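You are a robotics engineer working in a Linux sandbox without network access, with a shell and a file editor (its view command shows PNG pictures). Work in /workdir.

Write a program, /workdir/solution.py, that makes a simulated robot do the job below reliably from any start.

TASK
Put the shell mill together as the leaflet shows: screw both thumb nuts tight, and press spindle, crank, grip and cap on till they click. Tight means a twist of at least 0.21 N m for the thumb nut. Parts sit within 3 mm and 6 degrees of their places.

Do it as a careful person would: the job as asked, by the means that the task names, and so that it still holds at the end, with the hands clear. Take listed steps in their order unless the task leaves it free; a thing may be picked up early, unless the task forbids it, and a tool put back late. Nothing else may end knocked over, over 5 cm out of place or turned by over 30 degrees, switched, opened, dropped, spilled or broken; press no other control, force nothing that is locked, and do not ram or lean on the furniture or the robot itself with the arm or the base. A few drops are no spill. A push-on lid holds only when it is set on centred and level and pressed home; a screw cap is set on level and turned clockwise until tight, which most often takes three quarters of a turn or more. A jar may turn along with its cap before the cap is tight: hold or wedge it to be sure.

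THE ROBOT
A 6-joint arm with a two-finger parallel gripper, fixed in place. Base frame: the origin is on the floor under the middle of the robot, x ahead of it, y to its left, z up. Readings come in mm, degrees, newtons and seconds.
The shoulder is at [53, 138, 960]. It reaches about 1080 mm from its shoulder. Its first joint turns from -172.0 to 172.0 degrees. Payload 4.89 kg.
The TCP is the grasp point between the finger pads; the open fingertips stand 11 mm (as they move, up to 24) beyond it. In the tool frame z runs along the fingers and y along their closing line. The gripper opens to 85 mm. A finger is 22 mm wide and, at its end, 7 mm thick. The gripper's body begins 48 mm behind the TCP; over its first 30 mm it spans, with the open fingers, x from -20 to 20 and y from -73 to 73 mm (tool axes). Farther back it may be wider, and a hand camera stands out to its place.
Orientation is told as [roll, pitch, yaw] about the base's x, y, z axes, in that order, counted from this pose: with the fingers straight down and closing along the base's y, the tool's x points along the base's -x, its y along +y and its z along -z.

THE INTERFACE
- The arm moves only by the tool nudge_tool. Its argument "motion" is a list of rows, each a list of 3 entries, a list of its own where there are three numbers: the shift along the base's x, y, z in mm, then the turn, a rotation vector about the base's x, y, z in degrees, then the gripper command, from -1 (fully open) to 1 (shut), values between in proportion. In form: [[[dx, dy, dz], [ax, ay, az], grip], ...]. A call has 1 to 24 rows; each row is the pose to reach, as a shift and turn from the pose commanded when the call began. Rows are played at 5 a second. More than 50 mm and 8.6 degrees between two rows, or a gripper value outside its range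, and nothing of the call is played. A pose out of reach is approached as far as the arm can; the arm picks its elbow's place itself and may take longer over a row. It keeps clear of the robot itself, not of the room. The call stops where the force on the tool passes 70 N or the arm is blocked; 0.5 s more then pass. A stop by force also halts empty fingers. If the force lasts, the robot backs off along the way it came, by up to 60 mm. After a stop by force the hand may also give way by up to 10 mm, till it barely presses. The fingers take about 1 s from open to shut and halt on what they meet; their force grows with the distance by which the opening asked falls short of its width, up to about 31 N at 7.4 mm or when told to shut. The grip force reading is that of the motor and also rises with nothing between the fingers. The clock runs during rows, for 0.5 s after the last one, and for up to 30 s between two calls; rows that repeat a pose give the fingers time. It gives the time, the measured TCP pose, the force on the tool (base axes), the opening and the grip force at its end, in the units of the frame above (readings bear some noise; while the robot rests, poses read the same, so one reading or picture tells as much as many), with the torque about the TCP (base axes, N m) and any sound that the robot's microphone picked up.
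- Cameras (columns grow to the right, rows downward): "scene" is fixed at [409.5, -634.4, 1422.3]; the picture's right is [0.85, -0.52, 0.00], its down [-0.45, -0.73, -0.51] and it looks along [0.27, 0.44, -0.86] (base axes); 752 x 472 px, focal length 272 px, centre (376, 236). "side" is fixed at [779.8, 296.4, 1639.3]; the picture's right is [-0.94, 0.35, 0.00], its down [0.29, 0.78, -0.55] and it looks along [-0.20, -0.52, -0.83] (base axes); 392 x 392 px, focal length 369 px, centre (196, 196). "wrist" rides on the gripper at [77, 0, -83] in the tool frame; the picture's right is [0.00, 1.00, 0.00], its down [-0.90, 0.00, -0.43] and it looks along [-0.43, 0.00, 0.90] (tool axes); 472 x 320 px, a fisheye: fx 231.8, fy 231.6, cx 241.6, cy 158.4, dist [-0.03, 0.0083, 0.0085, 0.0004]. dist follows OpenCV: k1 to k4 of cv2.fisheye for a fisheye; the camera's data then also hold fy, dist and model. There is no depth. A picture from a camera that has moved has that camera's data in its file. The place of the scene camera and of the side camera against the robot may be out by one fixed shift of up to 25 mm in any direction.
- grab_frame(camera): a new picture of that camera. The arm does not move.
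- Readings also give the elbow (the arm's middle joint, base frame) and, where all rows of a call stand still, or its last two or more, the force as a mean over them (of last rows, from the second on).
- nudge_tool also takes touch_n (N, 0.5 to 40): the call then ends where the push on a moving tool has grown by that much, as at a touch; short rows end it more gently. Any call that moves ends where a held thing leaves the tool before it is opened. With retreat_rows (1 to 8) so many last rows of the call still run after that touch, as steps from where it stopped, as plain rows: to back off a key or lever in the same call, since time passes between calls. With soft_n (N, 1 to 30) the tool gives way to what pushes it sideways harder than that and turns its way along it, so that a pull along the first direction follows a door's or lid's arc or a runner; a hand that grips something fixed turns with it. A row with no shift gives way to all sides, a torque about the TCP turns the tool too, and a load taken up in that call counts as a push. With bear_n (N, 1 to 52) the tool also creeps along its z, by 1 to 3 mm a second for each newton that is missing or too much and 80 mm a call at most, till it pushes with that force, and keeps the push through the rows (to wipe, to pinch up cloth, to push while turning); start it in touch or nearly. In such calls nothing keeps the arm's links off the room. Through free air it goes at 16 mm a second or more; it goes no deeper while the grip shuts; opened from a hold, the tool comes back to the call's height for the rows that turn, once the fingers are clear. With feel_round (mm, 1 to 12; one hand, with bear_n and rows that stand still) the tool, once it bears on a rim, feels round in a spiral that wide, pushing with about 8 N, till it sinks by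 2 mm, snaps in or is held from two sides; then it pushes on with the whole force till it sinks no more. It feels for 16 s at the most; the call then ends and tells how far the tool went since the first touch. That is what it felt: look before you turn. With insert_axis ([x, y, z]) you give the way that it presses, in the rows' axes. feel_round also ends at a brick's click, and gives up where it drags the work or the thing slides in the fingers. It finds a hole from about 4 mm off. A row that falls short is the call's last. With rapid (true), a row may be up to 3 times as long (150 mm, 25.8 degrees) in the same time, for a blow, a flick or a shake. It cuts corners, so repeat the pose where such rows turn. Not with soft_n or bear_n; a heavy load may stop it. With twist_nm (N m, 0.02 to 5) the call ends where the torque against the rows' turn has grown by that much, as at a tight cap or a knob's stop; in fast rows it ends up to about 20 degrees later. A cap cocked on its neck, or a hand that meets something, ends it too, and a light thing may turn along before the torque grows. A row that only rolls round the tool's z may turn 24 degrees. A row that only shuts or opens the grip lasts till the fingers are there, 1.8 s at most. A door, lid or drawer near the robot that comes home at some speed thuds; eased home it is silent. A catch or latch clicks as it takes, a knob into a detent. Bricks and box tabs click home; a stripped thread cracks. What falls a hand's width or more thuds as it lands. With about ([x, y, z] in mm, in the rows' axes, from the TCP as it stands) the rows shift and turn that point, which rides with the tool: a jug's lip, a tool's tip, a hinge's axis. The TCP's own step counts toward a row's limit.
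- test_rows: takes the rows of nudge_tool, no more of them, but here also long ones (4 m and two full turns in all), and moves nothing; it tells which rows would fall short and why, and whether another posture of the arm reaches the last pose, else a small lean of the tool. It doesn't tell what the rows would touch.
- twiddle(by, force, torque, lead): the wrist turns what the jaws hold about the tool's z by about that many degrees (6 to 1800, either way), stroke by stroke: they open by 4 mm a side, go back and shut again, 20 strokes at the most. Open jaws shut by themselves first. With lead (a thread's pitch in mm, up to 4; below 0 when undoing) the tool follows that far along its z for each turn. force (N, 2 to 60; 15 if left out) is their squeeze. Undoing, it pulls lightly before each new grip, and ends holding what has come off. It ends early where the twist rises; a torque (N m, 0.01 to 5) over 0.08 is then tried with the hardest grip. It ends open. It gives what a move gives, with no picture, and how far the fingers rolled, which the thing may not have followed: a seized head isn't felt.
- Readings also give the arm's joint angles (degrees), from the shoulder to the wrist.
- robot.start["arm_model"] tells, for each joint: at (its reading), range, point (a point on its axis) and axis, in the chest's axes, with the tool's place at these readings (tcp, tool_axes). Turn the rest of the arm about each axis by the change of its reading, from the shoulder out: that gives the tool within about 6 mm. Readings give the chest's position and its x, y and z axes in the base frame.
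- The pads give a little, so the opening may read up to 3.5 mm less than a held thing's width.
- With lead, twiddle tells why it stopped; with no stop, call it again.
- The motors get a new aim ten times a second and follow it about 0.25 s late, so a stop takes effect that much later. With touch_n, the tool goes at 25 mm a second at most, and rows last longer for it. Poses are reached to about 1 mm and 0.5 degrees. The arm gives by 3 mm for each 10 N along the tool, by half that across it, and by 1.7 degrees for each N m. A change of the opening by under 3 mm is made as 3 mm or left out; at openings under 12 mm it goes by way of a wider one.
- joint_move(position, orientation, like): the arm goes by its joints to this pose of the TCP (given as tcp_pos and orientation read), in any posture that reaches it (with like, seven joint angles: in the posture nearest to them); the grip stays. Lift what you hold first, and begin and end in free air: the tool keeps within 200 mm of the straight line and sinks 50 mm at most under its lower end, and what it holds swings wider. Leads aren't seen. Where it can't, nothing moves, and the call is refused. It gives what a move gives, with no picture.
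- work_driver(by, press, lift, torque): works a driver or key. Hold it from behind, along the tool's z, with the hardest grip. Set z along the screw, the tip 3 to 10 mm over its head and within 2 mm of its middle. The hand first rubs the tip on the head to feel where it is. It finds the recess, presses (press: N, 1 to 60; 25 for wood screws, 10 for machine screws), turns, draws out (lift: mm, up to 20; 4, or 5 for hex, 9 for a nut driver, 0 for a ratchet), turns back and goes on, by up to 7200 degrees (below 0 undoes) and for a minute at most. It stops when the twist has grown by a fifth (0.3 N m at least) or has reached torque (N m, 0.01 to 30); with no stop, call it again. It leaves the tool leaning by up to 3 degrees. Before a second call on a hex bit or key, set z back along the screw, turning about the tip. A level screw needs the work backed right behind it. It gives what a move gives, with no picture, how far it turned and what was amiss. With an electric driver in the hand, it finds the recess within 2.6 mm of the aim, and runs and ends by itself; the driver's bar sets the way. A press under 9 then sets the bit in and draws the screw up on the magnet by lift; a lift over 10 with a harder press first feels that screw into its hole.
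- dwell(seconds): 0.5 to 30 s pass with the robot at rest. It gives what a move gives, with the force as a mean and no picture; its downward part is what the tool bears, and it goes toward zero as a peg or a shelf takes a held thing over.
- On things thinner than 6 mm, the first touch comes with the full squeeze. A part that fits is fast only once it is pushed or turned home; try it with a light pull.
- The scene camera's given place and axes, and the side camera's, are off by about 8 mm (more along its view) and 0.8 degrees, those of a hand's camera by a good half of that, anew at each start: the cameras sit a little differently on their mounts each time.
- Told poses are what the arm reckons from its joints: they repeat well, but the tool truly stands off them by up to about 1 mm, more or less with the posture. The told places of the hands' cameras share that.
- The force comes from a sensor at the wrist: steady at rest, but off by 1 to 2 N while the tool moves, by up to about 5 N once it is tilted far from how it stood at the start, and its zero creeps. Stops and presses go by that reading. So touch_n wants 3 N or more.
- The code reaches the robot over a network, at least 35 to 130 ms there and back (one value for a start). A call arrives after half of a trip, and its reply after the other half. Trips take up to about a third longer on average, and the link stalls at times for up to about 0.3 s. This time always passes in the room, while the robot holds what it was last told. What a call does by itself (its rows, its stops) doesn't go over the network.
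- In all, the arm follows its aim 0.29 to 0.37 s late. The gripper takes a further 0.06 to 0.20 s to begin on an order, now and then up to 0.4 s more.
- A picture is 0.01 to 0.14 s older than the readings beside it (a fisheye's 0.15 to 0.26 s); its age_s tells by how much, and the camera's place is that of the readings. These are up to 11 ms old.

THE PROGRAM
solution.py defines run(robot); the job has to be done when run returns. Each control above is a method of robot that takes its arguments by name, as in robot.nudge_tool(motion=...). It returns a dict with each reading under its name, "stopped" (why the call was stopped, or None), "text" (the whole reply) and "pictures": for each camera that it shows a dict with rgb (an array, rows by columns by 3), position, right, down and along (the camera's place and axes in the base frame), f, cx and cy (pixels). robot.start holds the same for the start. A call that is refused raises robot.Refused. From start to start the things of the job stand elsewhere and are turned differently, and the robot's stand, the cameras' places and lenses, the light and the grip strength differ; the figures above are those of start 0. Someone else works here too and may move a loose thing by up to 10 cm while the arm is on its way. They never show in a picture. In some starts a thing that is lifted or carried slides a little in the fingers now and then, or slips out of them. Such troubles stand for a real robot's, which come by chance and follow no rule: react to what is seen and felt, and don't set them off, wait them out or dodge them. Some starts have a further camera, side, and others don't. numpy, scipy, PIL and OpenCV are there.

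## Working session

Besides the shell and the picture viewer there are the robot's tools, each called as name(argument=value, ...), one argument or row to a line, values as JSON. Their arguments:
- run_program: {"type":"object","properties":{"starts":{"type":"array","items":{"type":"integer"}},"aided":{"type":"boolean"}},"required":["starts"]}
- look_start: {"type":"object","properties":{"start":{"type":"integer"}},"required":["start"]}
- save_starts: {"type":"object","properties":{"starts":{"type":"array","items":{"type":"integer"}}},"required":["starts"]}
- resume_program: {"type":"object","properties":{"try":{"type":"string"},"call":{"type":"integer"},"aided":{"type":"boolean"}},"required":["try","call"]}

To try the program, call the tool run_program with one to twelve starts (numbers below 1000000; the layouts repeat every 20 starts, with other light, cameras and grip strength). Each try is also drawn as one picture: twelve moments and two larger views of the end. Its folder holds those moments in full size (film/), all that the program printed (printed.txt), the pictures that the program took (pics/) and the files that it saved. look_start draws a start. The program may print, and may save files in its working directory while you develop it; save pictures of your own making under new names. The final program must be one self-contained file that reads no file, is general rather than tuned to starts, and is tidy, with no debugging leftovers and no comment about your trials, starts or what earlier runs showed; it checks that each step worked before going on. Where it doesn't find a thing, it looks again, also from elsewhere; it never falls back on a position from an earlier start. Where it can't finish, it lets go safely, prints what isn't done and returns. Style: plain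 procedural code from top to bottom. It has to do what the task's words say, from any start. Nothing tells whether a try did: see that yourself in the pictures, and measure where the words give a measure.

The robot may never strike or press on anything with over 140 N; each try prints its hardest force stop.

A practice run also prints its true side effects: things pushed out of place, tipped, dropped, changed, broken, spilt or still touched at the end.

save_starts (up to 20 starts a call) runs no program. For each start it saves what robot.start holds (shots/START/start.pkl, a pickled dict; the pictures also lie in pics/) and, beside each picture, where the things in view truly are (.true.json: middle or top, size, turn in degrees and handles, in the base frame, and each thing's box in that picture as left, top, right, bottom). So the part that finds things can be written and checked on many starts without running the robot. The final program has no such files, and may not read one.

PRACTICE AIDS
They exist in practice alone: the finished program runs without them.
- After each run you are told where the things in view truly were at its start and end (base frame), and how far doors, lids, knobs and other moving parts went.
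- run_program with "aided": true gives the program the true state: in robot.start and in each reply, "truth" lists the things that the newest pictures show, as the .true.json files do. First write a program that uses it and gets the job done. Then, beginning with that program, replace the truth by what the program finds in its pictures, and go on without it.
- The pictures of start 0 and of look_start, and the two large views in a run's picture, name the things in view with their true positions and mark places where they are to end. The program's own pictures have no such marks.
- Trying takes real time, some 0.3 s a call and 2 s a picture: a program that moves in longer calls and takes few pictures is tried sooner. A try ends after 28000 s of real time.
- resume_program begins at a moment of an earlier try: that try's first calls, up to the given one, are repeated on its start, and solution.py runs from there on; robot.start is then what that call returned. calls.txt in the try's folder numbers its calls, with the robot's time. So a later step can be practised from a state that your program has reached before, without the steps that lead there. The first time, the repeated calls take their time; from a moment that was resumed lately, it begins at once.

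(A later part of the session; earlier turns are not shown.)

```bash
cd /workdir; cat src/e_table.py src/e_tparts.py src/e_uparts.py
```

```text
# ---------------------------------------------------------------- finding the board

WHITE, BLUE, WARM = 1, 2, 3


def tints(view):
    """Sorts a picture's pixels into white, blue and warm ones."""
    red, green, blue = np.moveaxis(cv2.GaussianBlur(view.image, (0, 0), 0.8) + 5, 2, 0)
    warmth = (red - blue) / (red + blue)
    white = (green > 100) & (warmth > 0) & (warmth < 0.28) & (np.abs(red - green) < 0.12 * (red + green))
    return np.select([white, (warmth <= 0) & (blue > 55), (warmth > 0.28) & (red > 1.2 * green)], [WHITE, BLUE, WARM])


def sample(view, layer, points):
    """What a layer of the picture holds at points of the base frame; 0 outside of it."""
    pixels = project(view, points)
    inside = in_picture(view, pixels) & ((points - view.pose[:3, 3]) @ view.pose[:3, 2] > 0)
    index = np.where(inside[..., None], pixels + 0.5, 0).astype(int)
    return layer[index[..., 1], index[..., 0]] * inside


def stand(places):
    """Upright poses from rows of x, y, z and heading."""
    poses = np.tile(np.eye(4), (len(places), 1, 1))
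    poses[:, :3, :3] = Rotation.from_euler('z', places[:, 3:], degrees=True).as_matrix()
    poses[:, :3, 3] = places[:, :3]
    return poses


def search(views, marks, frame, low, high, batches=3):
    """The upright pose, between bounds in a frame, at which most marks (x, y, z, tint) show their tint; and that share."""
    random, layers, marks = np.random.default_rng(0), [tints(view) for view in views], np.array(marks, float)
    best, spread = np.zeros((0, 4)), np.subtract(high, low) / (1000 * batches) ** 0.25
    for number in range(-batches, 9):
        if number < 0:
            places = np.vstack([best, random.uniform(low, high, (1000, 4))])
        else:
            places = np.vstack([best, np.repeat(best, 25, 0) + random.normal(size=(1000, 4)) * spread * 0.65 ** number])
        poses = frame @ stand(places)
        points = marks[:, :3] @ np.swapaxes(poses[:, :3, :3], 1, 2) + poses[:, None, :3, 3]
        shares = np.array([(sample(view, layer, points) == marks[:, 3]).mean(1) for view, layer in zip(views, layers)])
        order = np.argsort(-shares.sum(0))[:40]
        best = places[order]
    return poses[order[0]], shares[:, order[0]].max()


def rim(xs, ys, step):
    """Points round a rectangle."""
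    across, along = np.arange(xs[0], xs[1], step), np.arange(ys[0], ys[1], step)
    return [(x, y) for x in across for y in ys] + [(x, y) for x in xs for y in along]


def board_marks(gaps):
    marks = [(x, y, 74, WARM) for x, y in rim((-50, 50), (-48, 48), 20)]
    for gap in gaps:
        for sign, z, tint in ((-1, 0, WHITE), (1, -BOARD_THICK, BLUE)):
            edges = np.array(BOARD) + sign * gap * np.array([-1, 1, -1, 1])
            marks += [(x, y, z, tint) for x, y in rim(edges[:2], edges[2:], 80)]
    return marks


def leaflet_marks():
    """Its white margin, and the blue table round its foot."""
    half, deep, high = LEAFLET.size / [2, 2, 1]
    slope = [(x, -deep * (1 - z / high), z, WHITE) for x, z in rim((6 - half, half - 6), (6, high - 6), 30)]
    foot = [(x, -deep - gap, 0, BLUE) for x in np.linspace(-half, half, 12) for gap in (6, 14)]
    return slope + foot + [(x, y - deep, 0, BLUE) for x in (-half - 12, half + 12) for y in (0, 20, 40, 60)]


# ---------------------------------------------------------------- finding the parts

# A hue is the logarithms of red over green and of green over blue, with the board as white.
TABLE_HUE = np.array([-0.23, -0.2])


def floor_plan():
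    """The middle of each cell of the map, on the board or the table."""
    plan = np.stack(np.meshgrid(*[CORNER[i] + CELL * (np.arange(CELLS[i]) + 0.5) for i in (0, 1)], indexing='ij'), -1)
    return np.dstack([plan, ground(plan)])


def light(view):
    """A picture's brightness and hue, as logarithms."""
    logs = np.log(cv2.GaussianBlur(view.image, (0, 0), 0.5) + 6) - W.white
    return np.dstack([logs.mean(2), logs[..., :2] - logs[..., 1:]]).astype(np.float32)


def hand_mask(view):
    """Where the hand is in the picture."""
    mask = np.zeros(view.image.shape[:2], np.uint8)
    for solid in view.hand:
        cv2.fillConvexPoly(mask, cv2.convexHull(project(view, apply(view.tool, skin(mesh(solid), 12))).astype(np.int32)), 1)
    return cv2.dilate(mask, np.ones((13, 13), np.uint8))


def seen_from_above(views):
    """For each cell: how surely all views show something other than bare ground there (0 to 1), its hue, and
    whether it was seen at all."""
    plan = floor_plan()
    points, on_board = apply(W.site, plan), plan[..., 2] == 0
    bare = np.where(on_board[..., None], 0, TABLE_HUE)
    filled, hues, total = np.ones(CELLS, np.float32), np.zeros((*CELLS, 2)), np.full(CELLS, 1e-9)
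    for view in views:
        pixels, steep = project(view, points), unit(view.pose[:3, 3] - points)[..., 2]
        flat = cv2.remap(np.dstack([light(view), hand_mask(view)]), pixels.astype(np.float32), None, cv2.INTER_LINEAR)
        valid = in_picture(view, pixels) & (flat[..., 3] == 0) & (steep > 0.62)
        off_hue = norm(flat[..., 1:3] - bare, axis=2)
        plain, level = valid & (off_hue < 0.17), np.zeros(CELLS)
        for size in (61, 31, 21):
            for side in (on_board, ~on_board):
                weight = (plain & side).astype(np.float32)
                level[side] = (cv2.blur(flat[..., 0] * weight, (size, size)) / (cv2.blur(weight, (size, size)) + 1e-4))[side]
            plain = valid & (off_hue < 0.17) & (flat[..., 0] > level - 0.25)
        patches = cv2.morphologyEx(np.hypot(off_hue, 0.7 * (flat[..., 0] - level)), cv2.MORPH_OPEN, np.ones((4, 4)))
        spots = np.abs(flat[..., 0] - [median_filter(flat[..., 0], size) for size in ((25, 1), (1, 25))]).min(0)
        shown = np.maximum(patches / 0.3 - 0.4, cv2.GaussianBlur(np.minimum(spots, 0.3), (0, 0), 1.0) / 0.15 - 0.15)
        filled[valid] = np.clip(shown, 0, filled)[valid]
        weight = valid * steep ** 12
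        hues, total = hues + flat[..., 1:3] * weight[..., None], total + weight
    return filled, hues / total[..., None], total > 1e-3


# How each kind looks from above: its hue (None for steel), length and width.  The easiest to tell come first.
LOOKS = {'drawer': ((0.41, 0.32), 102, 100), 'hopper': ((1.1, 0.14), 78, 78), 'bar': (None, 132, 23),
         'crank': (None, 115, 16), 'nut': ((0.24, 0.9), 27, 27), 'holder': ((0.26, 0.38), 38, 38), 'spindle': (None, 142, 11),
         'grip': ((0.46, 0.53), 31, 31), 'spacer': ((-0.34, -0.59), 21, 21), 'cap': ((0.93, 0.02), 20, 20),
         'ring': (None, 49, 49), 'cone': (None, 30, 30), 'spring': (None, 16, 16)}


def candidates(kind, filled, hues, free):
    """The likeliest spots (x, y, heading, score) for a kind of part in a map from above."""
    hue, length, width = LOOKS[kind]
    hue, palest = (np.array(hue), 0.5) if hue else (TABLE_HUE, -0.3)
    off_hue = norm(hues - np.clip(hues @ hue / (hue @ hue), palest, 1.3)[..., None] * hue, axis=2)
    alike = (filled * np.exp(-0.5 * (off_hue / 0.16) ** 2)).astype(np.float32)
    if length <= 50:
        _, patches, sizes, _ = cv2.connectedComponentsWithStats((alike > 0.4).astype(np.uint8))
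        alike[(patches > 0) & (sizes[patches, cv2.CC_STAT_AREA] * CELL ** 2 > 4 * length * width + 1000)] *= 0.4
    x, y = CELL * (np.mgrid[:91, :91] - 45)
    headings, scores = [0] if length == width else range(0, 180, 5), []
    for angle in np.radians(headings):
        along, across = x * np.cos(angle) + y * np.sin(angle), y * np.cos(angle) - x * np.sin(angle)
        gap = np.hypot(x, y) - width / 2 if length == width else np.maximum(abs(along) - length / 2, abs(across) - width / 2)
        inner, outer = gap < 0, (gap > 2) & (gap < 8)
        scores.append(cv2.filter2D(alike, -1, inner / inner.sum() - outer / outer.sum()))
    best, found = np.max(scores, 0) * free, []
    for _ in range(4 + W.searches):
        i, j = np.unravel_index(best.argmax(), CELLS)
        if best[i, j] > max(0.05, 0.3 * found[0][3] if found else 0):
            found.append((*(CORNER + CELL * (np.array([i, j]) + 0.5)), headings[np.argmax([s[i, j] for s in scores])], best[i, j]))
        cv2.circle(best, (int(j), int(i)), int(max(0.7 * length, 20) / CELL), 0, -1)
    return found


def ground_gap(kind, pose):
    points = apply(inv(W.site) @ pose, SKINS[kind])
    return (points[:, 2] - ground(points, 1.5)).min()


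def lies(kind, middle, yaw):
    """The ways in which a part may lie on the ground with its middle over a point of the board's frame."""
    if kind == 'holder':
        turns = [turn(z=angle) for angle in range(0, 90, 15)]
    elif kind == 'drawer':
        turns = [turn(z=yaw + side + angle) for side in range(0, 360, 90) for angle in (-15, -10, -5, 0, 5, 10, 15)]
    elif kind in ('bar', 'crank', 'spindle'):
        rolls = {'bar': (0, 40, 90), 'crank': (0, 90, -90, 120, -120, 170), 'spindle': (0,)}[kind]
        turns = [turn(z=yaw + end + angle) @ turn(x=roll) @ turn(y=90 * (kind == 'spindle'))
                 for end in (0, 180) for angle in (-7, -3.5, 0, 3.5, 7) for roll in rolls]
    else:
        slopes = {'hopper': (0, 60, 180), 'grip': (0, 55, 80, 180), 'spring': (0, 45, 90), 'spacer': (0, 45, 90),
                  'cap': (0, 45, 90, 180)}.get(kind, (0, 30, 55, 90, 180))
        turns = [turn(z=angle) @ turn(y=slope) for slope in slopes for angle in range(0, 360, 24 if slope % 180 else 360)]
        turns += [shift(x, y) for x, y in product(max(11, LOOKS[kind][1] / 3.5) * np.array([-1, 0, 1]), repeat=2) if x or y]
    poses = [W.site @ shift(*middle[:2]) @ way @ shift(*-SKINS[kind].mean(0)) for way in turns]
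    level = W.site[2, 3] + ground(middle)  # a guess that overlaps the board's edge may yet lie beside it
    return [shift(z=-drop) @ pose for pose in poses
            for drop in np.unique(np.round([ground_gap(kind, pose), apply(pose, SKINS[kind])[:, 2].min() - level], 1))]


def tumbled(kind, middles):
    """Poses of a part with its middle at these points, each turned at random."""
    poses = np.tile(np.eye(4), (len(middles), 1, 1))
    poses[:, :3, :3], poses[:, :3, 3] = Rotation.random(len(middles), W.random).as_matrix(), middles
    return poses @ shift(*-SHAPES[kind].middle)


def merit(kind, pose, views, screens, aloft):
    """How well a part lying so explains the views: the edges found, less those missing, in pixels per view."""
    total = 0.0
    for view in views:
        points, directions, outer = outline(SHAPES[kind], pose, view, screens, 1.5)
        if len(points) > 3:
            miss, weight, _ = find_edges(view, points, directions, 1.5)
            found = np.sqrt(weight) * np.exp(-0.5 * (miss / 0.6) ** 2)
            total += np.sum(np.where(outer, found - 0.35, 0.6 * (found - 0.3))) * 1.5
    gap = ground_gap(kind, pose)
    return total / len(views) * (1 if total < 0 or (aloft and gap > 0) else 1 / (1 + (gap / 6) ** 2))


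def slide(kind, pose, views, screens):
    """Shifts a pose to where its outline lies best on edges of the views; gives how well, and the new pose."""
    middle = apply(pose, SHAPES[kind].middle)
    pixel = np.mean([norm(view.pose[:3, 3] - middle) / view.lens['f'] for view in views])
    offsets = pixel * np.array(list(product(np.arange(-12, 13, 1.5), np.arange(-12, 13, 1.5), (-5, -2.5, 0, 2.5))))
    scores = -0.5 * (offsets[:, 2] / pixel) ** 2 / 6
    for view in views:
        points, directions, outer = outline(SHAPES[kind], pose, view, screens, 2.0)
        every = len(points) // 60 + 1
        if len(points) > 3:
            pixels, slopes, (x, y) = across_edges(view, points[::every], directions[::every])
            grid = pixels[:, None] + offsets @ np.swapaxes(slopes, 1, 2)
            tensors = cv2.remap(view.edges, grid.astype(np.float32), None, cv2.INTER_LINEAR)
            found = np.maximum(np.einsum('nmk,nk->nm', tensors, np.stack([x * x - y * y, 2 * x * y], 1)), 0)
            scores = scores + 2 * every * np.where(outer[::every], 1, 0.6) @ (found - 0.25) / len(views)
    return scores.max(), shift(*offsets[scores.argmax()]) @ pose


def locate(kind, starts, views, screens=(), aloft=False):
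    """The best fit of a part from several first guesses: its merit, its pose and the share of its edges found."""
    fits = [slide(kind, pose, views, screens) for pose in starts]
    for count, reaches in ((8, (4, 3, 2.5)), (3, (3, 2.5, 2, 1.5, 1.5))):
        starts = [one[1] for one in sorted(fits, key=lambda one: -one[0])[:count]]
        fits = [fit(SHAPES[kind], pose, views, (6, 6, 3, 20, 20, 20), reaches=reaches, screens=screens) for pose in starts]
        fits = [(merit(kind, pose, views, screens, aloft), pose, share) for pose, share in fits]
    return max(fits, key=lambda one: one[0])


def settle(kind, pose, views):
    """Sets a part that stands nearly level on even ground exactly so, the right way up if both ways are alike.  A
    round one that lies over is set on the ground, and rolled so that its y axis is level."""
    shape = SHAPES[kind]
    middle = apply(pose, shape.middle)
    if kind in EITHER_WAY_UP and pose[2, 2] < 0:
        pose = pose @ about(shape.middle, turn(x=180))
    foot = ground(apply(inv(W.site) @ pose, SKINS[kind][SKINS[kind][:, 2] < 1]), 1.5)
    even = np.ptp(foot) == 0 or ground(apply(inv(W.site) @ pose, SKINS[kind].mean(0))) == 0
    if tilt(pose) < (7 if even else 2) and kind != 'spindle' and ground_gap(kind, pose) < 6:
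        pose = shift(*middle) @ turn(z=heading(pose[:3, 0])) @ shift(*-shape.middle)
        pose = shift(z=-ground_gap(kind, pose)) @ pose
        pose = fit(shape, pose, views, (5, 5, 0.15, 0.01, 0.01, 10), reaches=(3, 2, 1.5))[0]
    elif kind in BANDS:
        pose, gap = pose @ turn(z=heading(pose[2, :2])), ground_gap(kind, pose)
        pose = shift(z=-gap if 0 < gap < 3 else 0) @ pose
    return pose


def shadow(part, views):
    """The cells of the map that a known part covers, or hides from the steepest of the views."""
    points, covered = apply(inv(W.site) @ part.pose, SKINS[part.kind]), np.zeros(CELLS, np.uint8)
    eye = apply(inv(W.site), nearest_views(views, apply(part.pose, SHAPES[part.kind].middle), 1)[0].pose[:3, 3])
    cast = eye + (points - eye) * ((eye[2] - ground(points)) / np.maximum(eye[2] - points[:, 2], 30))[:, None]
    cv2.fillConvexPoly(covered, cv2.convexHull(np.stack(cells(np.vstack([points, cast[points[:, 2] < 110]]))[::-1], 1).astype(np.int32)), 1)
    return cv2.dilate(covered, np.ones((5, 5), np.uint8)) > 0


def nearest_views(views, point, count):
    def slant(view):
        unseen = not in_picture(view, project(view, point)) or screened(view, point[None])[0]
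        return unseen - unit(view.pose[:3, 3] - point)[2]
    return sorted(views, key=slant)[:count]


def new_part(kind, pose, name=None):
    """Adds a part to the known ones.  It has a name once it is where it belongs."""
    W.parts.append(SimpleNamespace(kind=kind, pose=pose, name=name, seat=None, clicks=W.clicks, bad_holds=[]))
    return W.parts[-1]


def misled(kind, pose):
    """How often a closer look has not found such a part there."""
    return sum(other == kind and norm(point - apply(pose, SHAPES[kind].middle)) < 20 for other, point in W.misses)


def find_part(kind, views, filled, hues, free):
    """The likeliest pose of a part of this kind on the table, or None."""
    best, best_pose = 0.0, None
    for x, y, yaw, score in candidates(kind, filled, hues, free):
        spot = np.array([x, y, ground(np.array([x, y]))])
        near = nearest_views(views, apply(W.site, spot), 3)
        eye = apply(inv(W.site), near[0].pose[:3, 3])
        spot[1] += (eye[1] - y) * SHAPES[kind].size[2] / 3 / eye[2]
        value, pose, share = locate(kind, lies(kind, spot, yaw), near)
        value *= np.sqrt(score) * 0.5 ** misled(kind, pose)
        if value > best:
            best, best_pose = value, pose
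    say('found', kind, best_pose is not None and desc(best_pose), round(best))
    return best_pose


def spindle_in_holder(views):
    """The spindle's pose if it stands in its holder, or None."""
    for holder in [part for part in W.parts if part.kind == 'holder']:
        near = nearest_views(views, holder.pose[:3, 3], 3)
        pose, share = fit(SHAPES['spindle'], holder.pose, near, (2, 2, 0.01, 1, 1, 0.01), screens=screens_for('spindle', holder.pose))
        if share > 0.4:
            return pose
    return None


def screens_for(kind, pose):
    """The known things that may hide some of a loose part."""
    middle = apply(pose, SHAPES[kind].middle)
    screens = [(SHAPES[part.kind], part.pose) for part in W.parts if kind == 'spindle' and part.kind == 'holder']
    screens += [(BOARD_SHAPE, W.site)] if ground(apply(inv(W.site), middle)) < 0 else []
    return screens + (built() if np.abs(apply(inv(W.mill), middle)[:2]).max() < 115 else [])


def find_parts(kinds, views):
    """Finds parts of these kinds in views from above, and maps whatever else is on the table."""
    filled, hues, seen = seen_from_above(views)
    table = (W.fixed <= 0) & (floor_plan()[..., 1] > TABLE_FRONT)
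    free = cv2.erode((table & seen).astype(np.uint8), np.ones((9, 9))) > 0
    for part in W.parts:
        filled[shadow(part, views)] = 0
    for kind in sorted(kinds, key=list(LOOKS).index):
        pose = spindle_in_holder(views) if kind == 'spindle' else None
        pose = find_part(kind, views, filled, hues, free) if pose is None else pose
        if pose is not None:
            pose = settle(kind, pose, nearest_views(views, pose[:3, 3], 3))
            filled[shadow(new_part(kind, pose, 'holder' if kind == 'holder' else None), views)] = 0
    other = cv2.morphologyEx(((filled > 0.5) & table).astype(np.uint8), cv2.MORPH_OPEN, np.ones((17, 17)))
    other = cv2.dilate(other, np.ones((31, 31))) & (filled > 0.5) & table
    W.clutter = np.where(cv2.dilate(other, np.ones((5, 5))), 70, -BOARD_THICK).astype(np.float32)
```

```bash
cd /workdir; cat src/f_grasp.py src/g_look.py
```

```text
# ---------------------------------------------------------------- taking hold

# Round parts: the band that the pads take (width, from, to), and the lowest that a fingertip may reach.
BANDS = {'spindle': (10, 100, 140, 108), 'spring': (16, 0, 12, 1.5), 'cone': (17, 20, 28, 18), 'ring': (48, 0, 22, 9),
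         'nut': (27.4, 4.5, 14.3, 1.5), 'spacer': (20, 0, 23, 3), 'cap': (19.6, 0, 14, 3), 'grip': (29.6, 25, 33, 8)}
# How the hand may lean against a part as that goes into the mill, the best first.
ANY_LEAN = (0, 20, -20, 35, -35, 48, -48)
LEANS = {'spindle': (0, 45, -45), 'spring': (33, 45, -33, -45), 'cone': (33, 45, -33, -45), 'ring': (38, 42, 45, -36),
         'nut': ANY_LEAN, 'spacer': ANY_LEAN, 'cap': ANY_LEAN, 'grip': ANY_LEAN}


def hold(point, yaw, lean, width, depth, aside=0.0, cost=0.0, swing=np.eye(4), firm=True):
    """A way to hold a part: the point lies between the pads, depth behind their tips and aside of their middle.

    swing leads from the part's frame as it lies to its frame once it is held.
    """
    pose = shift(*point) @ hand(yaw, lean) @ shift(-aside, 0, depth - fingertip(width))
    return SimpleNamespace(pose=pose, width=width, cost=cost, point=np.array(point, float), yaw=yaw, swing=swing, firm=firm)


def round_holds(kind, leans, lowest, least=5.5):
    """Holds across a round part in which at least so much of its band lies on the pads."""
    width, low, high, _ = BANDS[kind]
    band, holds = np.c_[np.zeros((40, 2)), np.linspace(low, high, 40)], []
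    ends = [np.eye(4)] + [about(SHAPES[kind].middle, turn(x=180))] * (kind in EITHER_WAY_UP)
    for (rank, lean), aside, depth in product(enumerate(leans), (-8, -6, -3, 0, 3, 6, 8), np.arange(-6, 14, 1.5)):
        one = hold((0, 0, (low + high) / 2), 0, lean, width, depth, aside)
        tip = fingertip(width)
        on_pad = apply(inv(one.pose), band)
        touching = np.mean((np.abs(on_pad[:, 0]) < 10.5) & (on_pad[:, 2] < tip) & (on_pad[:, 2] > tip - 37)) * (high - low)
        clear = abs(lean) > 55 or apply(one.pose, [(-11, 0, tip), (11, 0, tip)])[:, 2].min() >= lowest
        if touching >= least and clear and (least < 5 or abs(aside) <= 6 * bool(lean)):
            cost = 1.5 * rank + 12 * (1 - touching / (high - low)) + 0.15 * abs(aside) + 0.2 * abs(min(depth, 7) - 7)
            cost += 3 * max(0, 5.5 - touching) + 2 * max(0, abs(aside) - 6)
            holds += [hold(one.point, yaw, lean, width, depth, aside, cost, end, touching > 4)
                      for yaw in range(0, 360, 15) for end in ends]
    return holds


def fitting_holds(kind):
    """The holds with which a part can go into the mill."""
    if kind == 'drawer':
        return [hold((x, -40, 50), yaw, 0, 8, depth, cost=cost) for yaw in (0, 180)
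                for x, depth, cost in ((0, 12, 0), (22, 20, 3), (-22, 20, 3))]
    if kind == 'hopper':
        return [hold(apply(turn(z=yaw), (0, side * 41, 46)), yaw, lean, 4, 5, cost=cost) for yaw in range(0, 360, 15)
                for side in (-1, 1) for lean, cost in ((28, 0), (-28, 3))]
    if kind == 'bar':
        return [hold((x, 0, 10), yaw, 0, 22, depth, cost=8 - depth + 2 * ((x > 0) == (yaw > 0)))
                for x in (-30, 30) for yaw in (0, 180) for depth in (7.5, 6)]
    if kind == 'crank':
        return [hold((x, 0, 9), yaw, 0, 14, depth, cost=8 - depth + (x - 28) / 8 + 2 * (yaw > 0))
                for x in (28, 45, 62) for yaw in (0, 180) for depth in (7.5, 6)]
    return round_holds(kind, LEANS[kind], BANDS[kind][3])


def moving_holds(part):
    """The holds with which a part can be moved or turned towards upright."""
    if part.kind == 'hopper' and tilt(part.pose) > 110:
        return [hold((0, 0, 5), yaw, lean, 56.6, 1.5, cost=cost) for yaw in range(0, 360, 15)
                for lean, cost in ((130, 0), (-130, 1), (150, 6), (-150, 7))]
    if part.kind in ('drawer', 'hopper'):
        return fitting_holds(part.kind)
    if part.kind == 'spindle' and tilt(part.pose) > 45:
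        return [hold((0, 0, 71 + off), yaw + roll, lean, 10, depth, cost=abs(off) / 8 + abs(roll) / 3 + 2 * (4 - depth))
                for off, yaw, roll, lean, depth in product(range(-56, 57, 14), (0, 180), (0, 8, -8), (90, -90), (4, 3, 2))]
    if part.kind in BANDS:
        return round_holds(part.kind, (0, 20, -20, 35, -35, 48, 65, 80, -48, -65, 95, -80, 115, -95, 135, -115), 1.5, 2.5)
    places, wide, thick = ((0, -25, 25, -48, 48), 22, 10) if part.kind == 'bar' else ((46, 32, 60), 14, 9)
    side = min((0, 90, 180, 270), key=lambda roll: tilt(part.pose @ turn(x=roll)) + 10 * (roll > 0))
    width, deep = (thick, wide) if side % 180 else (wide, thick)
    holds = []
    for (rank, x), end, lean, askew, contact in product(enumerate(places), (0, 180), (0, 20, -20, 35), range(-27, 28, 9), (6.5, 5, 3.5)):
        cost = 1.5 * (rank + 6.5 - contact) + (askew / 9) ** 2 + abs(lean) / 4
        depth = (contact - deep / 2) * np.cos(np.radians(lean)) - 5 * abs(np.sin(np.radians(lean)))
        grasp = hold((x, 0, thick / 2), end, lean, width, depth, cost=cost)
        grasp.swing = about(grasp.point, turn(x=askew))  # the part turns so as the pads meet its faces
        grasp.pose = about(grasp.point, turn(x=side)) @ grasp.pose
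        holds.append(grasp)
    return holds


def pad_points(widths):
    return np.vstack([skin(mesh(*gripper(width)[::3]), 3.5) for width in widths])


def hand_fits(poses, widths, heights, least):
    """At which poses the fingers stay at least so far above the map, and the hand and the arm are clear and in reach,
    there and a little way back along the fingers."""
    whole = hand_points(max(widths))
    fits = room(poses, pad_points(widths), heights) > least
    for back in (shift(), shift(z=-45)):
        if fits.any():
            fits[fits] = room(poses[fits] @ back, whole[whole[:, 2] < 2], heights) > 4
        if fits.any():
            angles, easy = arm_angles(poses[fits] @ back)
            fits[fits] = easy & (arm_room(angles, heights) > 8)
    return fits


def awkwardness(poses):
    """How far from its handiest posture the arm is at these poses and on the way to them."""
    angles, (farthest, within) = arm_angles(poses)[0], arm_angles(shift(z=40) @ poses @ shift(z=-45))
    return np.abs(angles[:, 5]) / 60 + np.abs(angles[:, 4] - 90) / 40 + np.clip(55 - farthest[:, 2], 0, None) / 6 + 1e3 * ~within


def seat_for(name, grasp, heights):
    """The part's place in the mill's frame, turned (where it is round) so that the hand has room; or None."""
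    kind = kind_of(name)
    if kind in ('drawer', 'crank', 'bar'):
        turns = [0, 180] if kind == 'bar' else [0]
    else:
        yaws = {'left nut': (0, 180, 90, 270), 'right nut': (180, 0, 90, 270), 'hopper': (0, 180),
                'spring': (90, 270), 'cone': (90, 270), 'ring': (90, 270)}.get(name, (90, 120, 60, 270))
        turns = [yaw - grasp.yaw for yaw in yaws]
    seats = np.array([PLACES[name] @ turn(z=angle) for angle in turns])
    if kind == 'drawer':
        fits = arm_angles(W.mill @ seats @ grasp.pose)[1]
    else:
        entry, stop, _ = ENTRIES[kind]
        fits = hand_fits(W.mill @ shift(z=max(stop, 0)) @ seats @ grasp.pose, [grasp.width, grasp.width + 10], heights, -1.5)
        fits &= arm_angles(W.mill @ shift(z=entry + 30) @ seats @ grasp.pose)[1]
    return seats[np.argmax(fits)] if fits.any() else None


def rank_holds(part, holds):
    """The holds that can be taken where the part lies, the best first, each with the opening to come in with."""
    heights = height_map(without=part)
    wide = cv2.dilate(heights, np.ones((7, 7), np.uint8))
    holds = sorted(holds, key=lambda grasp: grasp.cost)
    poses, width, found = part.pose @ np.array([grasp.swing @ grasp.pose for grasp in holds]), holds[0].width, []
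    downward = np.flatnonzero(poses[:, 2, 2] < -0.5)
    for batch, (spare, extra) in product(np.array_split(downward, len(downward) // 300 + 1), ((16, 0), (8, 6))):
        if not len(batch) or (len(found) > 250 and holds[batch[0]].cost > min(found)[0]):
            break
        opening = min(width + spare, 85)
        pads = pad_points((width, opening))
        good = batch[room(poses[batch] @ shift(z=-12), pads, heights) > 2]
        good = good[hand_fits(poses[good], (width, opening), heights, 0.9)] if len(good) else good
        if len(good):
            tight = np.clip(-room(poses[good], pads, wide), 0, 12) / 2
            tight += np.clip(20 - room(poses[good], hand_points(opening), wide), 0, 30) / 6
            costs = [holds[i].cost + extra for i in good] + tight + awkwardness(poses[good])
            costs += sum(6 * (norm(rotvec(poses[good] @ inv(bad)), axis=1) < 25) for bad in part.bad_holds)
            found += [(cost, i, opening) for cost, i in zip(costs, good) if cost < 1e3]
    return [(holds[i], opening) for _, i, opening in sorted(found)]


# ---------------------------------------------------------------- looking round

def find_board(views, attempt):
    """Finds the board, the mill on it and the leaflet behind it.  Takes two closer views and adds them to the others."""
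    W.parts, W.mount = [], np.eye(4)
    W.fixed = W.clutter = np.full(CELLS, 300, np.float32)
    W.site, _ = search(views, board_marks([25]), np.eye(4), (100, -800, 600, -200), (900, 800, 900, 20), 30 + 40 * attempt)
    near = [look(camera_pose(apply(W.site, (x + 40 * attempt, y, 0)), 90, pitch, 440 / np.sin(np.radians(pitch))))
            for x, y, pitch in ((-90, -60, 75), (60, 160, 48))]
    views += near
    W.site, _ = search(near, board_marks([7, 18]), W.site, (-40, -40, -40, -5), (40, 40, 40, 5))
    W.site, board_share = fit(BOARD_SHAPE, W.site, near, (20, 20, 20, 0.01, 0.01, 3), reaches=(4, 3, 2, 1.5))
    W.mill, mill_share = fit(MILL, W.site, near, (20, 20, 5, 0.01, 0.01, 5))
    say('board', W.site[:3, 3], heading(W.site[:3, 0]), board_share, mill_share)
    if min(board_share, mill_share) < 0.35:
        raise Trouble('the board with the mill was not found')
    bare = apply(W.site, list(product(range(-300, 301, 20), range(-170, -90, 20), [0])))
    colours = [view.image[tuple(project(view, bare)[in_picture(view, project(view, bare))].astype(int).T[::-1])] for view in near]
    W.white = np.log(np.median(np.vstack(colours), 0) + 6)
    leaflet, _ = search(near, leaflet_marks(), W.site, (-250, 170, -BOARD_THICK, -30), (250, 450, -BOARD_THICK, 30), 8)
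    W.leaflet, _ = fit(LEAFLET, leaflet, near, (15, 15, 0.01, 0.01, 0.01, 5), reaches=(8, 6, 4, 3, 2))
    map_fixtures()
    W.clutter = np.full(CELLS, 150, np.float32)
    new_part('mill', W.mill, 'mill').seat = np.eye(4)


def map_fixtures():
    plan, (half, deep, high) = floor_plan(), LEAFLET.size / [2, 2, 1]
    x, y, _ = np.abs(np.moveaxis(apply(inv(W.leaflet) @ W.site, plan), 2, 0))
    tent = np.where(x < half + 10, high * (1 - np.maximum(y - 10, 0) / deep), 0) - BOARD_THICK
    W.fixed = np.maximum(plan[..., 2], tent).astype(np.float32)


def measure_mill(overviews):
    """Looks at the mill from six sides, to learn its place and how the hand camera sits."""
    sides = ((180, 70), (150, 45), (90, 40), (30, 45), (0, 70), (90, 90))
    views = [look(camera_pose(apply(W.mill, (0, 0, 100)), yaw, pitch, 235)) for yaw, pitch in sides]
    share = calibrate(views, (12, 10, 8, 6, 4, 3, 2, 1.5, 1.5))
    say('cal', share, desc(W.mill), W.mount[:3, 3], rotvec(W.mount), W.bias)
    if share < 0.45:
        raise Trouble('the mill could not be measured')
    for view in overviews:
        view.pose = view.told @ W.mount
    fits = [fit(BOARD_SHAPE, guess, overviews + views, (5, 5, 0.01, 0.01, 0.01, 1), reaches=(8, 6, 4, 3, 2, 1.5), screens=[(MILL, W.mill)])
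            for guess in (W.mill, shift(z=W.mill[2, 3] - W.site[2, 3]) @ W.site)]
    W.site, _ = max(fits, key=lambda one: one[1])
    say('site', desc(W.mill))
    place_mill(W.mill)
    map_fixtures()


def place_mill(pose):
    W.mill = pose
    for part in W.parts:
        if part.seat is not None:
            part.pose = pose @ part.seat


def built(but=None):
    """The shapes and poses of the mill and of what is on it."""
    return [(SHAPES[part.kind], part.pose) for part in W.parts if part.seat is not None and part.name != but]


def follow_mill(views):
    """Corrects the mill's place from views of it; gives the share of its edges found."""
    screens = built(but='mill') + ([(SHAPES[W.held.kind], views[0].tool @ W.in_hand)] if W.held else [])
    pose, share = fit(MILL, W.mill, views, (3, 3, 0.01, 0.01, 0.01, 2), screens=screens)
    doubtful = len(views) == 1 and norm((pose - W.mill)[:3, 3]) > 1.5 and shown('mill', W.mill, views[0], screens) > 0.5 * share
    say('mill', desc(pose), doubtful, round(share, 2))
    if share > 0.4 and not doubtful:
        place_mill(pose)
    return share


def still_there(part, views):
    """Whether the views plainly show a loose part where it is thought to be."""
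    near, screens = nearest_views(views, part.pose[:3, 3], 2), screens_for(part.kind, part.pose)
    share = fit(SHAPES[part.kind], part.pose, near, (1, 1, 1, 2, 2, 2), reaches=(2, 1.5, 1.5), screens=screens)[1]
    say('kept', part.kind, round(share, 2), miss(part.kind, part.pose))
    return share > 0.58 and not misled(part.kind, part.pose)


def survey():
    """Passes over the whole table and finds all the parts that are not on the mill yet."""
    W.surveys += 1
    way, y = (1, -50) if W.surveys % 2 else (-1, -30 - 45 * (W.surveys // 2 % 2))
    views = []
    for x in range(-480, 301, 130):
        pose = W.site @ shift(way * (x + 77), y, 227) @ hand(90 - 90 * way)
        wide = cv2.dilate(height_map(), np.ones((9, 9), np.uint8))
        views.append(look(shift(z=max(0, 15 - room([pose], hand_points(85), wide)[0])) @ pose, 85))
    near = nearest_views(views, W.mill[:3, 3], 3)
    if follow_mill(near) < 0.4:
        starts = [W.mill @ shift(x, y) @ turn(z=yaw) for x, y in product(range(-112, 113, 28), repeat=2) for yaw in (-8, 0, 8)]
        place_mill(settle('mill', locate('mill', starts, near)[1], near))
    W.parts = [part for part in W.parts if part.name or (W.searches < 4 and still_there(part, views))]
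    missing = Counter(kind_of(name) for name in ['holder', *PLACES]) - Counter(part.kind for part in W.parts)
    find_parts(missing.elements(), views)


def dark_end_up(pose, views):
    """The spindle's pose, turned end for end if need be so that its dark end is its upper one."""
    lower, upper = [sum(sample(view, view.image.sum(2), apply(pose, np.outer(heights, UP))).sum() for view in views)
                    for heights in ((6, 10, 14), (128, 132, 136))]
    return pose if upper < lower else pose @ about(SHAPES['spindle'].middle, turn(x=180))


def refit(kind, pose, views, screens):
    """The best pose near a known one, whichever way up the part may lie."""
    gap = ground_gap(kind, pose)
    for _ in range(2):
        before = inv(W.site) @ pose
        middle, yaw = apply(before, SKINS[kind].mean(0)), heading(before[:3, 2 if kind == 'spindle' else 0])
        starts = [pose, *(lies(kind, middle, yaw) if gap < 25 else [])]
        starts += list(tumbled(kind, [apply(pose, SHAPES[kind].middle)] * 150)) if gap > 6 else []
        pose = locate(kind, starts, views, screens, aloft=gap > 6)[1]
        if norm(apply(inv(W.site) @ pose - before, SKINS[kind].mean(0))) < 3:
            break
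    return settle(kind, dark_end_up(pose, views) if kind == 'spindle' else pose, views)


def examine(part):
    """Looks at a part from two sides, or more if need be, and fits its pose."""
    kind, shape, views, screens = part.kind, SHAPES[part.kind], [], screens_for(part.kind, part.pose)
    standing = kind == 'spindle' and tilt(part.pose) < 20
    W.misses.append((kind, apply(part.pose, shape.middle)))  # till it has been seen
    for pitch in (55, 55, 65, 45) if standing else (88, 50, 62, 75):
        views.append(look(viewpoint(apply(part.pose, shape.middle), 150 + 0.6 * max(shape.size), pitch, views, part)))
        if len(views) < 2:
            continue
        if standing:
            pose, _ = fit(shape, part.pose, views, (2, 2, 0.01, 1, 1, 0.01), screens=screens)
        else:
            pose = refit(kind, part.pose, views[-3:], screens)
        shares, gap = [shown(kind, pose, view, screens) for view in views], ground_gap(kind, pose)
        say('examine', kind, desc(pose), np.round(shares, 2), 'gap', round(gap, 1), miss(kind, pose), draw_all(kind, views, pose), keep_views('ex', part, views))
        rests = abs(gap) < 4 or (gap > 0 and len(views) > 2)
        if rests and min(shares[-2:]) > 0.4 and np.mean(shares[-3:]) > 0.75 - 0.065 * len(views):
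            part.pose = pose
            W.misses.pop()
            return
        if max(shares[-2:]) < 0.3 or shares[-1] < 0.12:
            break
    raise Lost(f'the {kind} is not where it was seen')


def mill_views():
    """Two views from high over the mill, always from the same places."""
    return [look(camera_pose(apply(W.site, (0, 0, 120)), 90, pitch, 270), 85) for pitch in (58, 90)]


def changes(old, new):
    """How surely each pixel differs between two views from one place (0 to 1)."""
    before, after, near = light(old), light(new), np.ones((3, 3))
    excess = np.maximum(0, np.maximum(after - cv2.dilate(before, near), cv2.erode(before, near) - after))
    return np.clip(cv2.GaussianBlur(np.minimum(norm(excess * [1, 2, 2], axis=2), 0.4), (0, 0), 1.5) / 0.25 - 0.2, 0, 1)


def find_fallen(part):
    """Looks for a fallen part on and round the mill, where the views of that have changed; tells whether it is there."""
    kind, shape, views = part.kind, SHAPES[part.kind], mill_views()
    layers = [changes(old, new) for old, new in zip(W.before, views)]
    points, heights = W.random.choice(SKINS[kind], 60), cv2.dilate(height_map(without=part), np.ones((5, 5), np.uint8))

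    def changed(places):
        return sum(weight * sample(view, layer, places) for weight, view, layer in zip((0.4, 0.6), views, layers))

    def cover(poses):
        afloat = np.clip(room(poses, points, heights) / 15, 0, 1)
        return changed(points @ np.swapaxes(poses[:, :3, :3], 1, 2) + poses[:, None, :3, 3]).mean(1) * (1 - afloat)

    spots = apply(W.mill, list(product(range(-130, 131, 5), range(-130, 131, 5), range(5, 215, 6))))
    odds = changed(spots) ** 8
    say('fallen odds', kind, odds.sum(), keep_views('fallen', part, views))
    if odds.sum() < 0.5:
        return False
    poses = tumbled(kind, W.random.choice(spots, 300, p=odds / odds.sum()))
    for size in np.linspace(1, 0.2, 40):
        steps = size * W.random.normal(size=(len(poses), 6))
        tries = poses @ np.array([shift(*5 * step[:3]) @ about(shape.middle, turn(*8 * step[3:])) for step in steps])
        poses = np.where((cover(tries) > cover(poses))[:, None, None], tries, poses)
    value, pose, share = locate(kind, poses[np.argsort(-cover(poses))[:200]], views, built(), aloft=True)
    say('fallen', kind, desc(pose), round(value), round(share, 2), cover(pose[None]), miss(kind, pose), draw_all('fallen_' + kind, views, pose))
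    if share < 0.45 or cover(pose[None])[0] < 0.3:
        return False
    W.parts = [other for other in W.parts if other is not part] + [part]
    part.pose, part.name, part.seat = pose, None, None
    return True


def shown(kind, pose, view, screens=()):
    """The share of a part's edges that a view shows at this pose."""
    return fit(SHAPES[kind], pose, [view], (0.1, 0.1, 0.1, 0.1, 0.1, 0.1), reaches=(2,), screens=screens)[1]
```

```bash
cd /workdir; cat src/h_handle.py
```

```text
# ---------------------------------------------------------------- taking and setting down

LARGE = ('drawer', 'hopper', 'bar', 'crank')  # one view tells well how these sit in the hand


def seen_in_hand(view):
    """The held part's pose in the tool's frame as one view shows it, and the share of its edges found."""
    reaches = (12, 9, 6, 4, 3, 2, 1.5) if W.held.kind in LARGE else (6, 4, 3, 2, 1.5, 1.5)
    pose, share = fit(SHAPES[W.held.kind], view.tool @ W.in_hand, [view], (3, 1, 2, 2, 4, 1), view.tool, reaches, built())
    say('in hand', W.held.kind, *in_hand_report(view, pose, share))
    return inv(view.tool) @ pose, share


def take(part, grasp, opening):
    """Grips a part and lifts it."""
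    kind, goal = part.kind, part.pose @ grasp.swing @ grasp.pose
    say('take', kind, grasp.point, grasp.yaw, round(180 - tilt(grasp.pose)), 'hand tilt', round(180 - tilt(goal)), opening, round(grasp.cost, 1))
    view = look(goal @ shift(z=-45), opening)
    pose, share = fit(SHAPES[kind], part.pose, [view], (2, 2, 0.2, 0.5, 0.5, 2), screens=screens_for(kind, part.pose))
    say('still there', round(share, 2), (pose - part.pose)[:3, 3])
    if share < 0.35 or norm(apply(pose - part.pose, grasp.point)) > 3:
        raise Trouble(f'the {kind} has moved')
    move(goal @ shift(z=-8), 5, touch_n=8) or move(goal, 3, rest=1, touch_n=6)
    blocked = norm((W.tool - goal)[:3, 3]) > 2.5
    if not blocked:
        set_opening(0, soft_n=8)
    if blocked or not max(grasp.width - 7, 1.5) < W.width < grasp.width + 5:
        part.bad_holds.append(goal)
        let_go(opening)
        raise Trouble(f'the {kind} could not be gripped')
    view = snap()
    W.held, W.grasp, W.in_hand = part, grasp, inv(view.tool) @ part.pose @ grasp.swing
    W.in_hand = shift(y=-apply(W.in_hand, grasp.point)[1]) @ W.in_hand
    W.first_seen = seen_in_hand(view)
    gap = ground_gap(kind, part.pose)
    if move(shift(z=215 - gap) @ W.aim, 6, rest=1, soft_n=2.5) if gap > 30 else move(shift(z=40) @ W.aim, 6, rest=1):
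        raise Trouble(f'the {kind} did not come up')


def follow_held(view):
    """Corrects how the held part sits in the hand; gives up the hold if that has changed much."""
    (first, first_share), (now, share) = W.first_seen, seen_in_hand(view)
    middle = SHAPES[W.held.kind].middle
    slid = [max(norm(apply(now - before, middle)) / 2.2, norm(rotvec(now @ inv(before))) / 4) for before in (W.in_hand, first)]
    say('slid', round(min(slid) * 2.2, 1), 0, round(first_share, 2), round(share, 2))
    if share < 0.55 * first_share:
        raise Trouble(f'the {W.held.kind} has slid in the fingers')
    if W.held.kind in LARGE or (share > 0.8 and slid[0] > 0.8):
        W.in_hand = now
    elif W.held.kind != 'spindle' and min(slid) > 1:
        W.in_hand = now if slid[0] < slid[1] else now @ inv(first) @ W.in_hand
    W.first_seen = now, share


def tool_for(pose):
    """Where the tool is when the held part is at this pose."""
    return pose @ inv(W.in_hand)


def let_go(opening, back=30):
    if W.held:
        W.held.pose, W.held = W.tool @ W.in_hand, None
    set_opening(opening)
    move(W.aim @ shift(z=-back), 6, rest=1)


def in_drawer_lane(points):
    """Which points of the base frame lie in the way along which the drawer goes in."""
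    x, y, z = np.moveaxis(apply(inv(W.mill), points), -1, 0)
    return (np.abs(x) < 62) & (y > -208) & (y < -70) & (z > 8)


def free_spots():
    """A map of the distance to the nearest thing or edge, and the roomiest spots on the board."""
    plan = floor_plan()
    lane = cv2.dilate(in_drawer_lane(apply(shift(z=20) @ W.site, plan)).astype(np.uint8), np.ones((15, 15))) > 0
    lane &= not any(part.name == 'drawer' for part in W.parts)
    heights = height_map()
    near_tall = cv2.dilate((heights > 60).astype(np.uint8), np.ones((31, 31))) > 0
    space = CELL * cv2.distanceTransform(((heights == 0) & (plan[..., 2] == 0) & ~lane & ~near_tall).astype(np.uint8), cv2.DIST_L2, 3)
    spots = plan[::8, ::8].reshape(-1, 3)
    worth = np.minimum(space[cells(spots)], 60) - 0.04 * norm(spots - apply(inv(W.site), W.tool[:3, 3]), axis=1)
    return space, spots[np.argsort(-np.where(space[cells(spots)] > 12, worth, -1e3))[:50]]


def set_down():
    """Stands the held part on a free spot of the board, as near to upright (the spindle to flat) as the hand allows."""
    part, points = W.held, SKINS[W.held.kind]
    widths, (space, spots), heights = (W.width, W.width + 7), free_spots(), height_map()
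    axis = np.array([1, 0, 0]) if part.kind in ('bar', 'crank') else unit(W.in_hand[1, :3] * [1, 1, 0])
    wanted = 90 if part.kind == 'spindle' else 0
    ways = [turn(*axis * angle) for angle in sorted(range(-180, 180, 3), key=lambda angle: abs(abs(angle) - wanted))]
    fingers = np.vstack([hand_points(width) for width in widths])
    for way in ways:
        x, y, _ = apply(way, points.mean(0))
        way = shift(-x, -y, -apply(way, points)[:, 2].min()) @ way
        if tilt(tool_for(way)) < 112 or np.any(apply(tool_for(way), fingers)[:, 2] < np.where(fingers[:, 2] < 2, 5, 0.5)):
            continue
        local = np.array([shift(*spot) @ turn(z=yaw) @ way for spot in spots for yaw in range(0, 360, 30)])
        spare = space[cells(points[::7] @ np.swapaxes(local[:, :3, :3], 1, 2) + local[:, None, :3, 3])].min(1)
        tools = tool_for(W.site @ local)
        good = np.flatnonzero(spare > 6)
        good = good[hand_fits(tools[good], widths, heights, 0.3)] if len(good) else good
        if len(good):
            costs = awkwardness(tools[good]) - np.minimum(spare[good], 40) / 4
            costs += np.abs(arm_angles(tools[good])[0] - W.angles).max(1) / 40
            if costs.min() < 100:
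                goal = tools[good[costs.argmin()]]
                break
    else:
        raise Trouble(f'there is no room to put the {part.kind} down')
    say('set down', part.kind, desc(goal @ W.in_hand), 'hand tilt', round(180 - tilt(goal)))
    travel(shift(z=25) @ goal)
    move(shift(z=6) @ goal, 4, touch_n=4) or move(shift(z=-8) @ goal, 1.5, touch_n=3.5)
    let_go(widths[1], 35)
    if tilt(part.pose) < 55 and not wanted:
        level = turn(z=heading(part.pose[:3, 0])) @ shift(*-points.mean(0))
        part.pose = shift(*apply(part.pose, points.mean(0))) @ level
        part.pose = shift(z=-ground_gap(part.kind, part.pose)) @ part.pose


def push_ways(part):
    """The ways in which the shut fingers can push a hemmed-in part free, the best first: their first and last pose."""
    heights, points = height_map(without=part), apply(inv(W.site) @ part.pose, SKINS[part.kind])
    middle, level, top = points.mean(0), ground(points.mean(0)), points[:, 2].max()
    even = (heights == level) & (floor_plan()[..., 1] > TABLE_FRONT + 15)
    space, ways = CELL * cv2.distanceTransform(even.astype(np.uint8), cv2.DIST_L2, 5), []
    for length, yaw in product((16, 26, 36, 46), range(0, 360, 15)):
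        frame = shift(*middle[:2]) @ turn(z=yaw)
        spare = space[cells(points + np.linspace(0, length, 6)[:, None, None] * frame[:3, 0])]
        if spare[0].min() < 12 and spare[-1].min() > 14 and np.diff(np.sum(spare == 0, 1)).max() <= 0:
            ahead, aside, _ = apply(inv(frame), points).T
            rear = ahead[np.abs(aside) < 10].min() - 11
            ways += [(length + 3 * tip, [W.site @ frame @ shift(rear + gone, 0, tip + fingertip(0)) @ hand(side) for gone in (-4, length / 2, length)])
                     for tip in np.arange(level + 1.2, min(top - 2.5, level + 14), 2) for side in (0, 180)]
    paths = np.reshape([path for _, path in sorted(ways, key=lambda way: way[0])], (-1, 3, 4, 4))
    for step in range(3):
        paths = paths[hand_fits(paths[:, step], [0], heights, 0.9)] if len(paths) else paths
    return paths[:, ::2]


def push(part, start, end):
    """Pushes a part along the ground."""
    way = (end - start)[:3, 3]
    say('push', part.kind, way @ W.site[:3, :3], desc(start), true_pose(part.kind))
    travel(shift(z=45) @ start, 0)
    if move(shift(z=6) @ start, 5, touch_n=5) or move(start, 1.5, rest=1, touch_n=4):
        move(shift(z=1) @ W.aim, rest=1)
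    move(shift(*way) @ W.aim, 3, rest=1, touch_n=10)
    part.pose = shift(*unit(way) * ((W.tool - start)[:3, 3] @ unit(way) - 4)) @ part.pose
    move(shift(*-4 * unit(way)) @ W.aim)
    move(shift(z=45) @ W.aim, 8, rest=1)


def make_room(part):
    """Moves a hemmed-in part or one that lies close to it; tells whether there was a way to."""
    def gap(other):
        return cdist(*[apply(one.pose, SKINS[one.kind][::5]) for one in (part, other)]).min()

    near = sorted((other for other in W.parts if other is not part and not other.name and gap(other) < 25), key=gap)
    for other in near:
        examine(other)
        holds = rank_holds(other, moving_holds(other))
        if holds and holds[0][0].firm:
            take(other, *holds[0])
            set_down()
            return True
    for other in [part, *near]:
        for start, end in push_ways(other):
            push(other, start, end)
            return True
    return False


def move_aside(part):
    """Takes a part from where it lies and stands it on a free spot, or else makes room for the fingers round it."""
    holds = rank_holds(part, moving_holds(part))
    if not (holds and holds[0][0].firm) and make_room(part):
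        return
    if not holds:
        raise Trouble(f'the fingers have no room at the {part.kind}')
    take(part, *holds[0])
    set_down()


def has_fallen_home(part, name):
    """Whether a part that slipped out of the fingers has slid down to its seat by itself."""
    if part.kind in ('drawer', 'spindle'):
        return False
    off = inv(W.mill @ PLACES[name]) @ settle(part.kind, part.pose, [])
    askew = heading(off[:3, 0]) if part.kind == 'crank' else 0
    return norm(off[:2, 3]) < 3 and off[2, 3] < ENTRIES[part.kind][2] + 3 and max(tilt(off), abs(askew)) < 8


def fetch(name):
    """Finds the part for a step and takes it in a hold with which it can go on; gives it and its seat on the mill."""
    kind = kind_of(name)
    loose = [part for part in W.parts if part.kind == kind and not part.name]
    if not loose:
        raise Lost(f'the {kind} was not found')
    part = min(loose, key=lambda one: (one is not W.fallen, tilt(one.pose)))
    spindle = next((one for one in W.parts if one.name == 'spindle' and kind != 'nut'), None)
    for _ in range(6):
        examine(part)
        if has_fallen_home(part, name):
            return part, PLACES[name]
        heights = height_map(without=spindle)
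        for grasp, opening in rank_holds(part, fitting_holds(kind))[:200]:
            seat = seat_for(name, grasp, heights)
            if seat is not None:
                take(part, grasp, opening)
                return part, seat
        move_aside(part)
    raise Trouble(f'the {kind} could not be turned the right way up')
```

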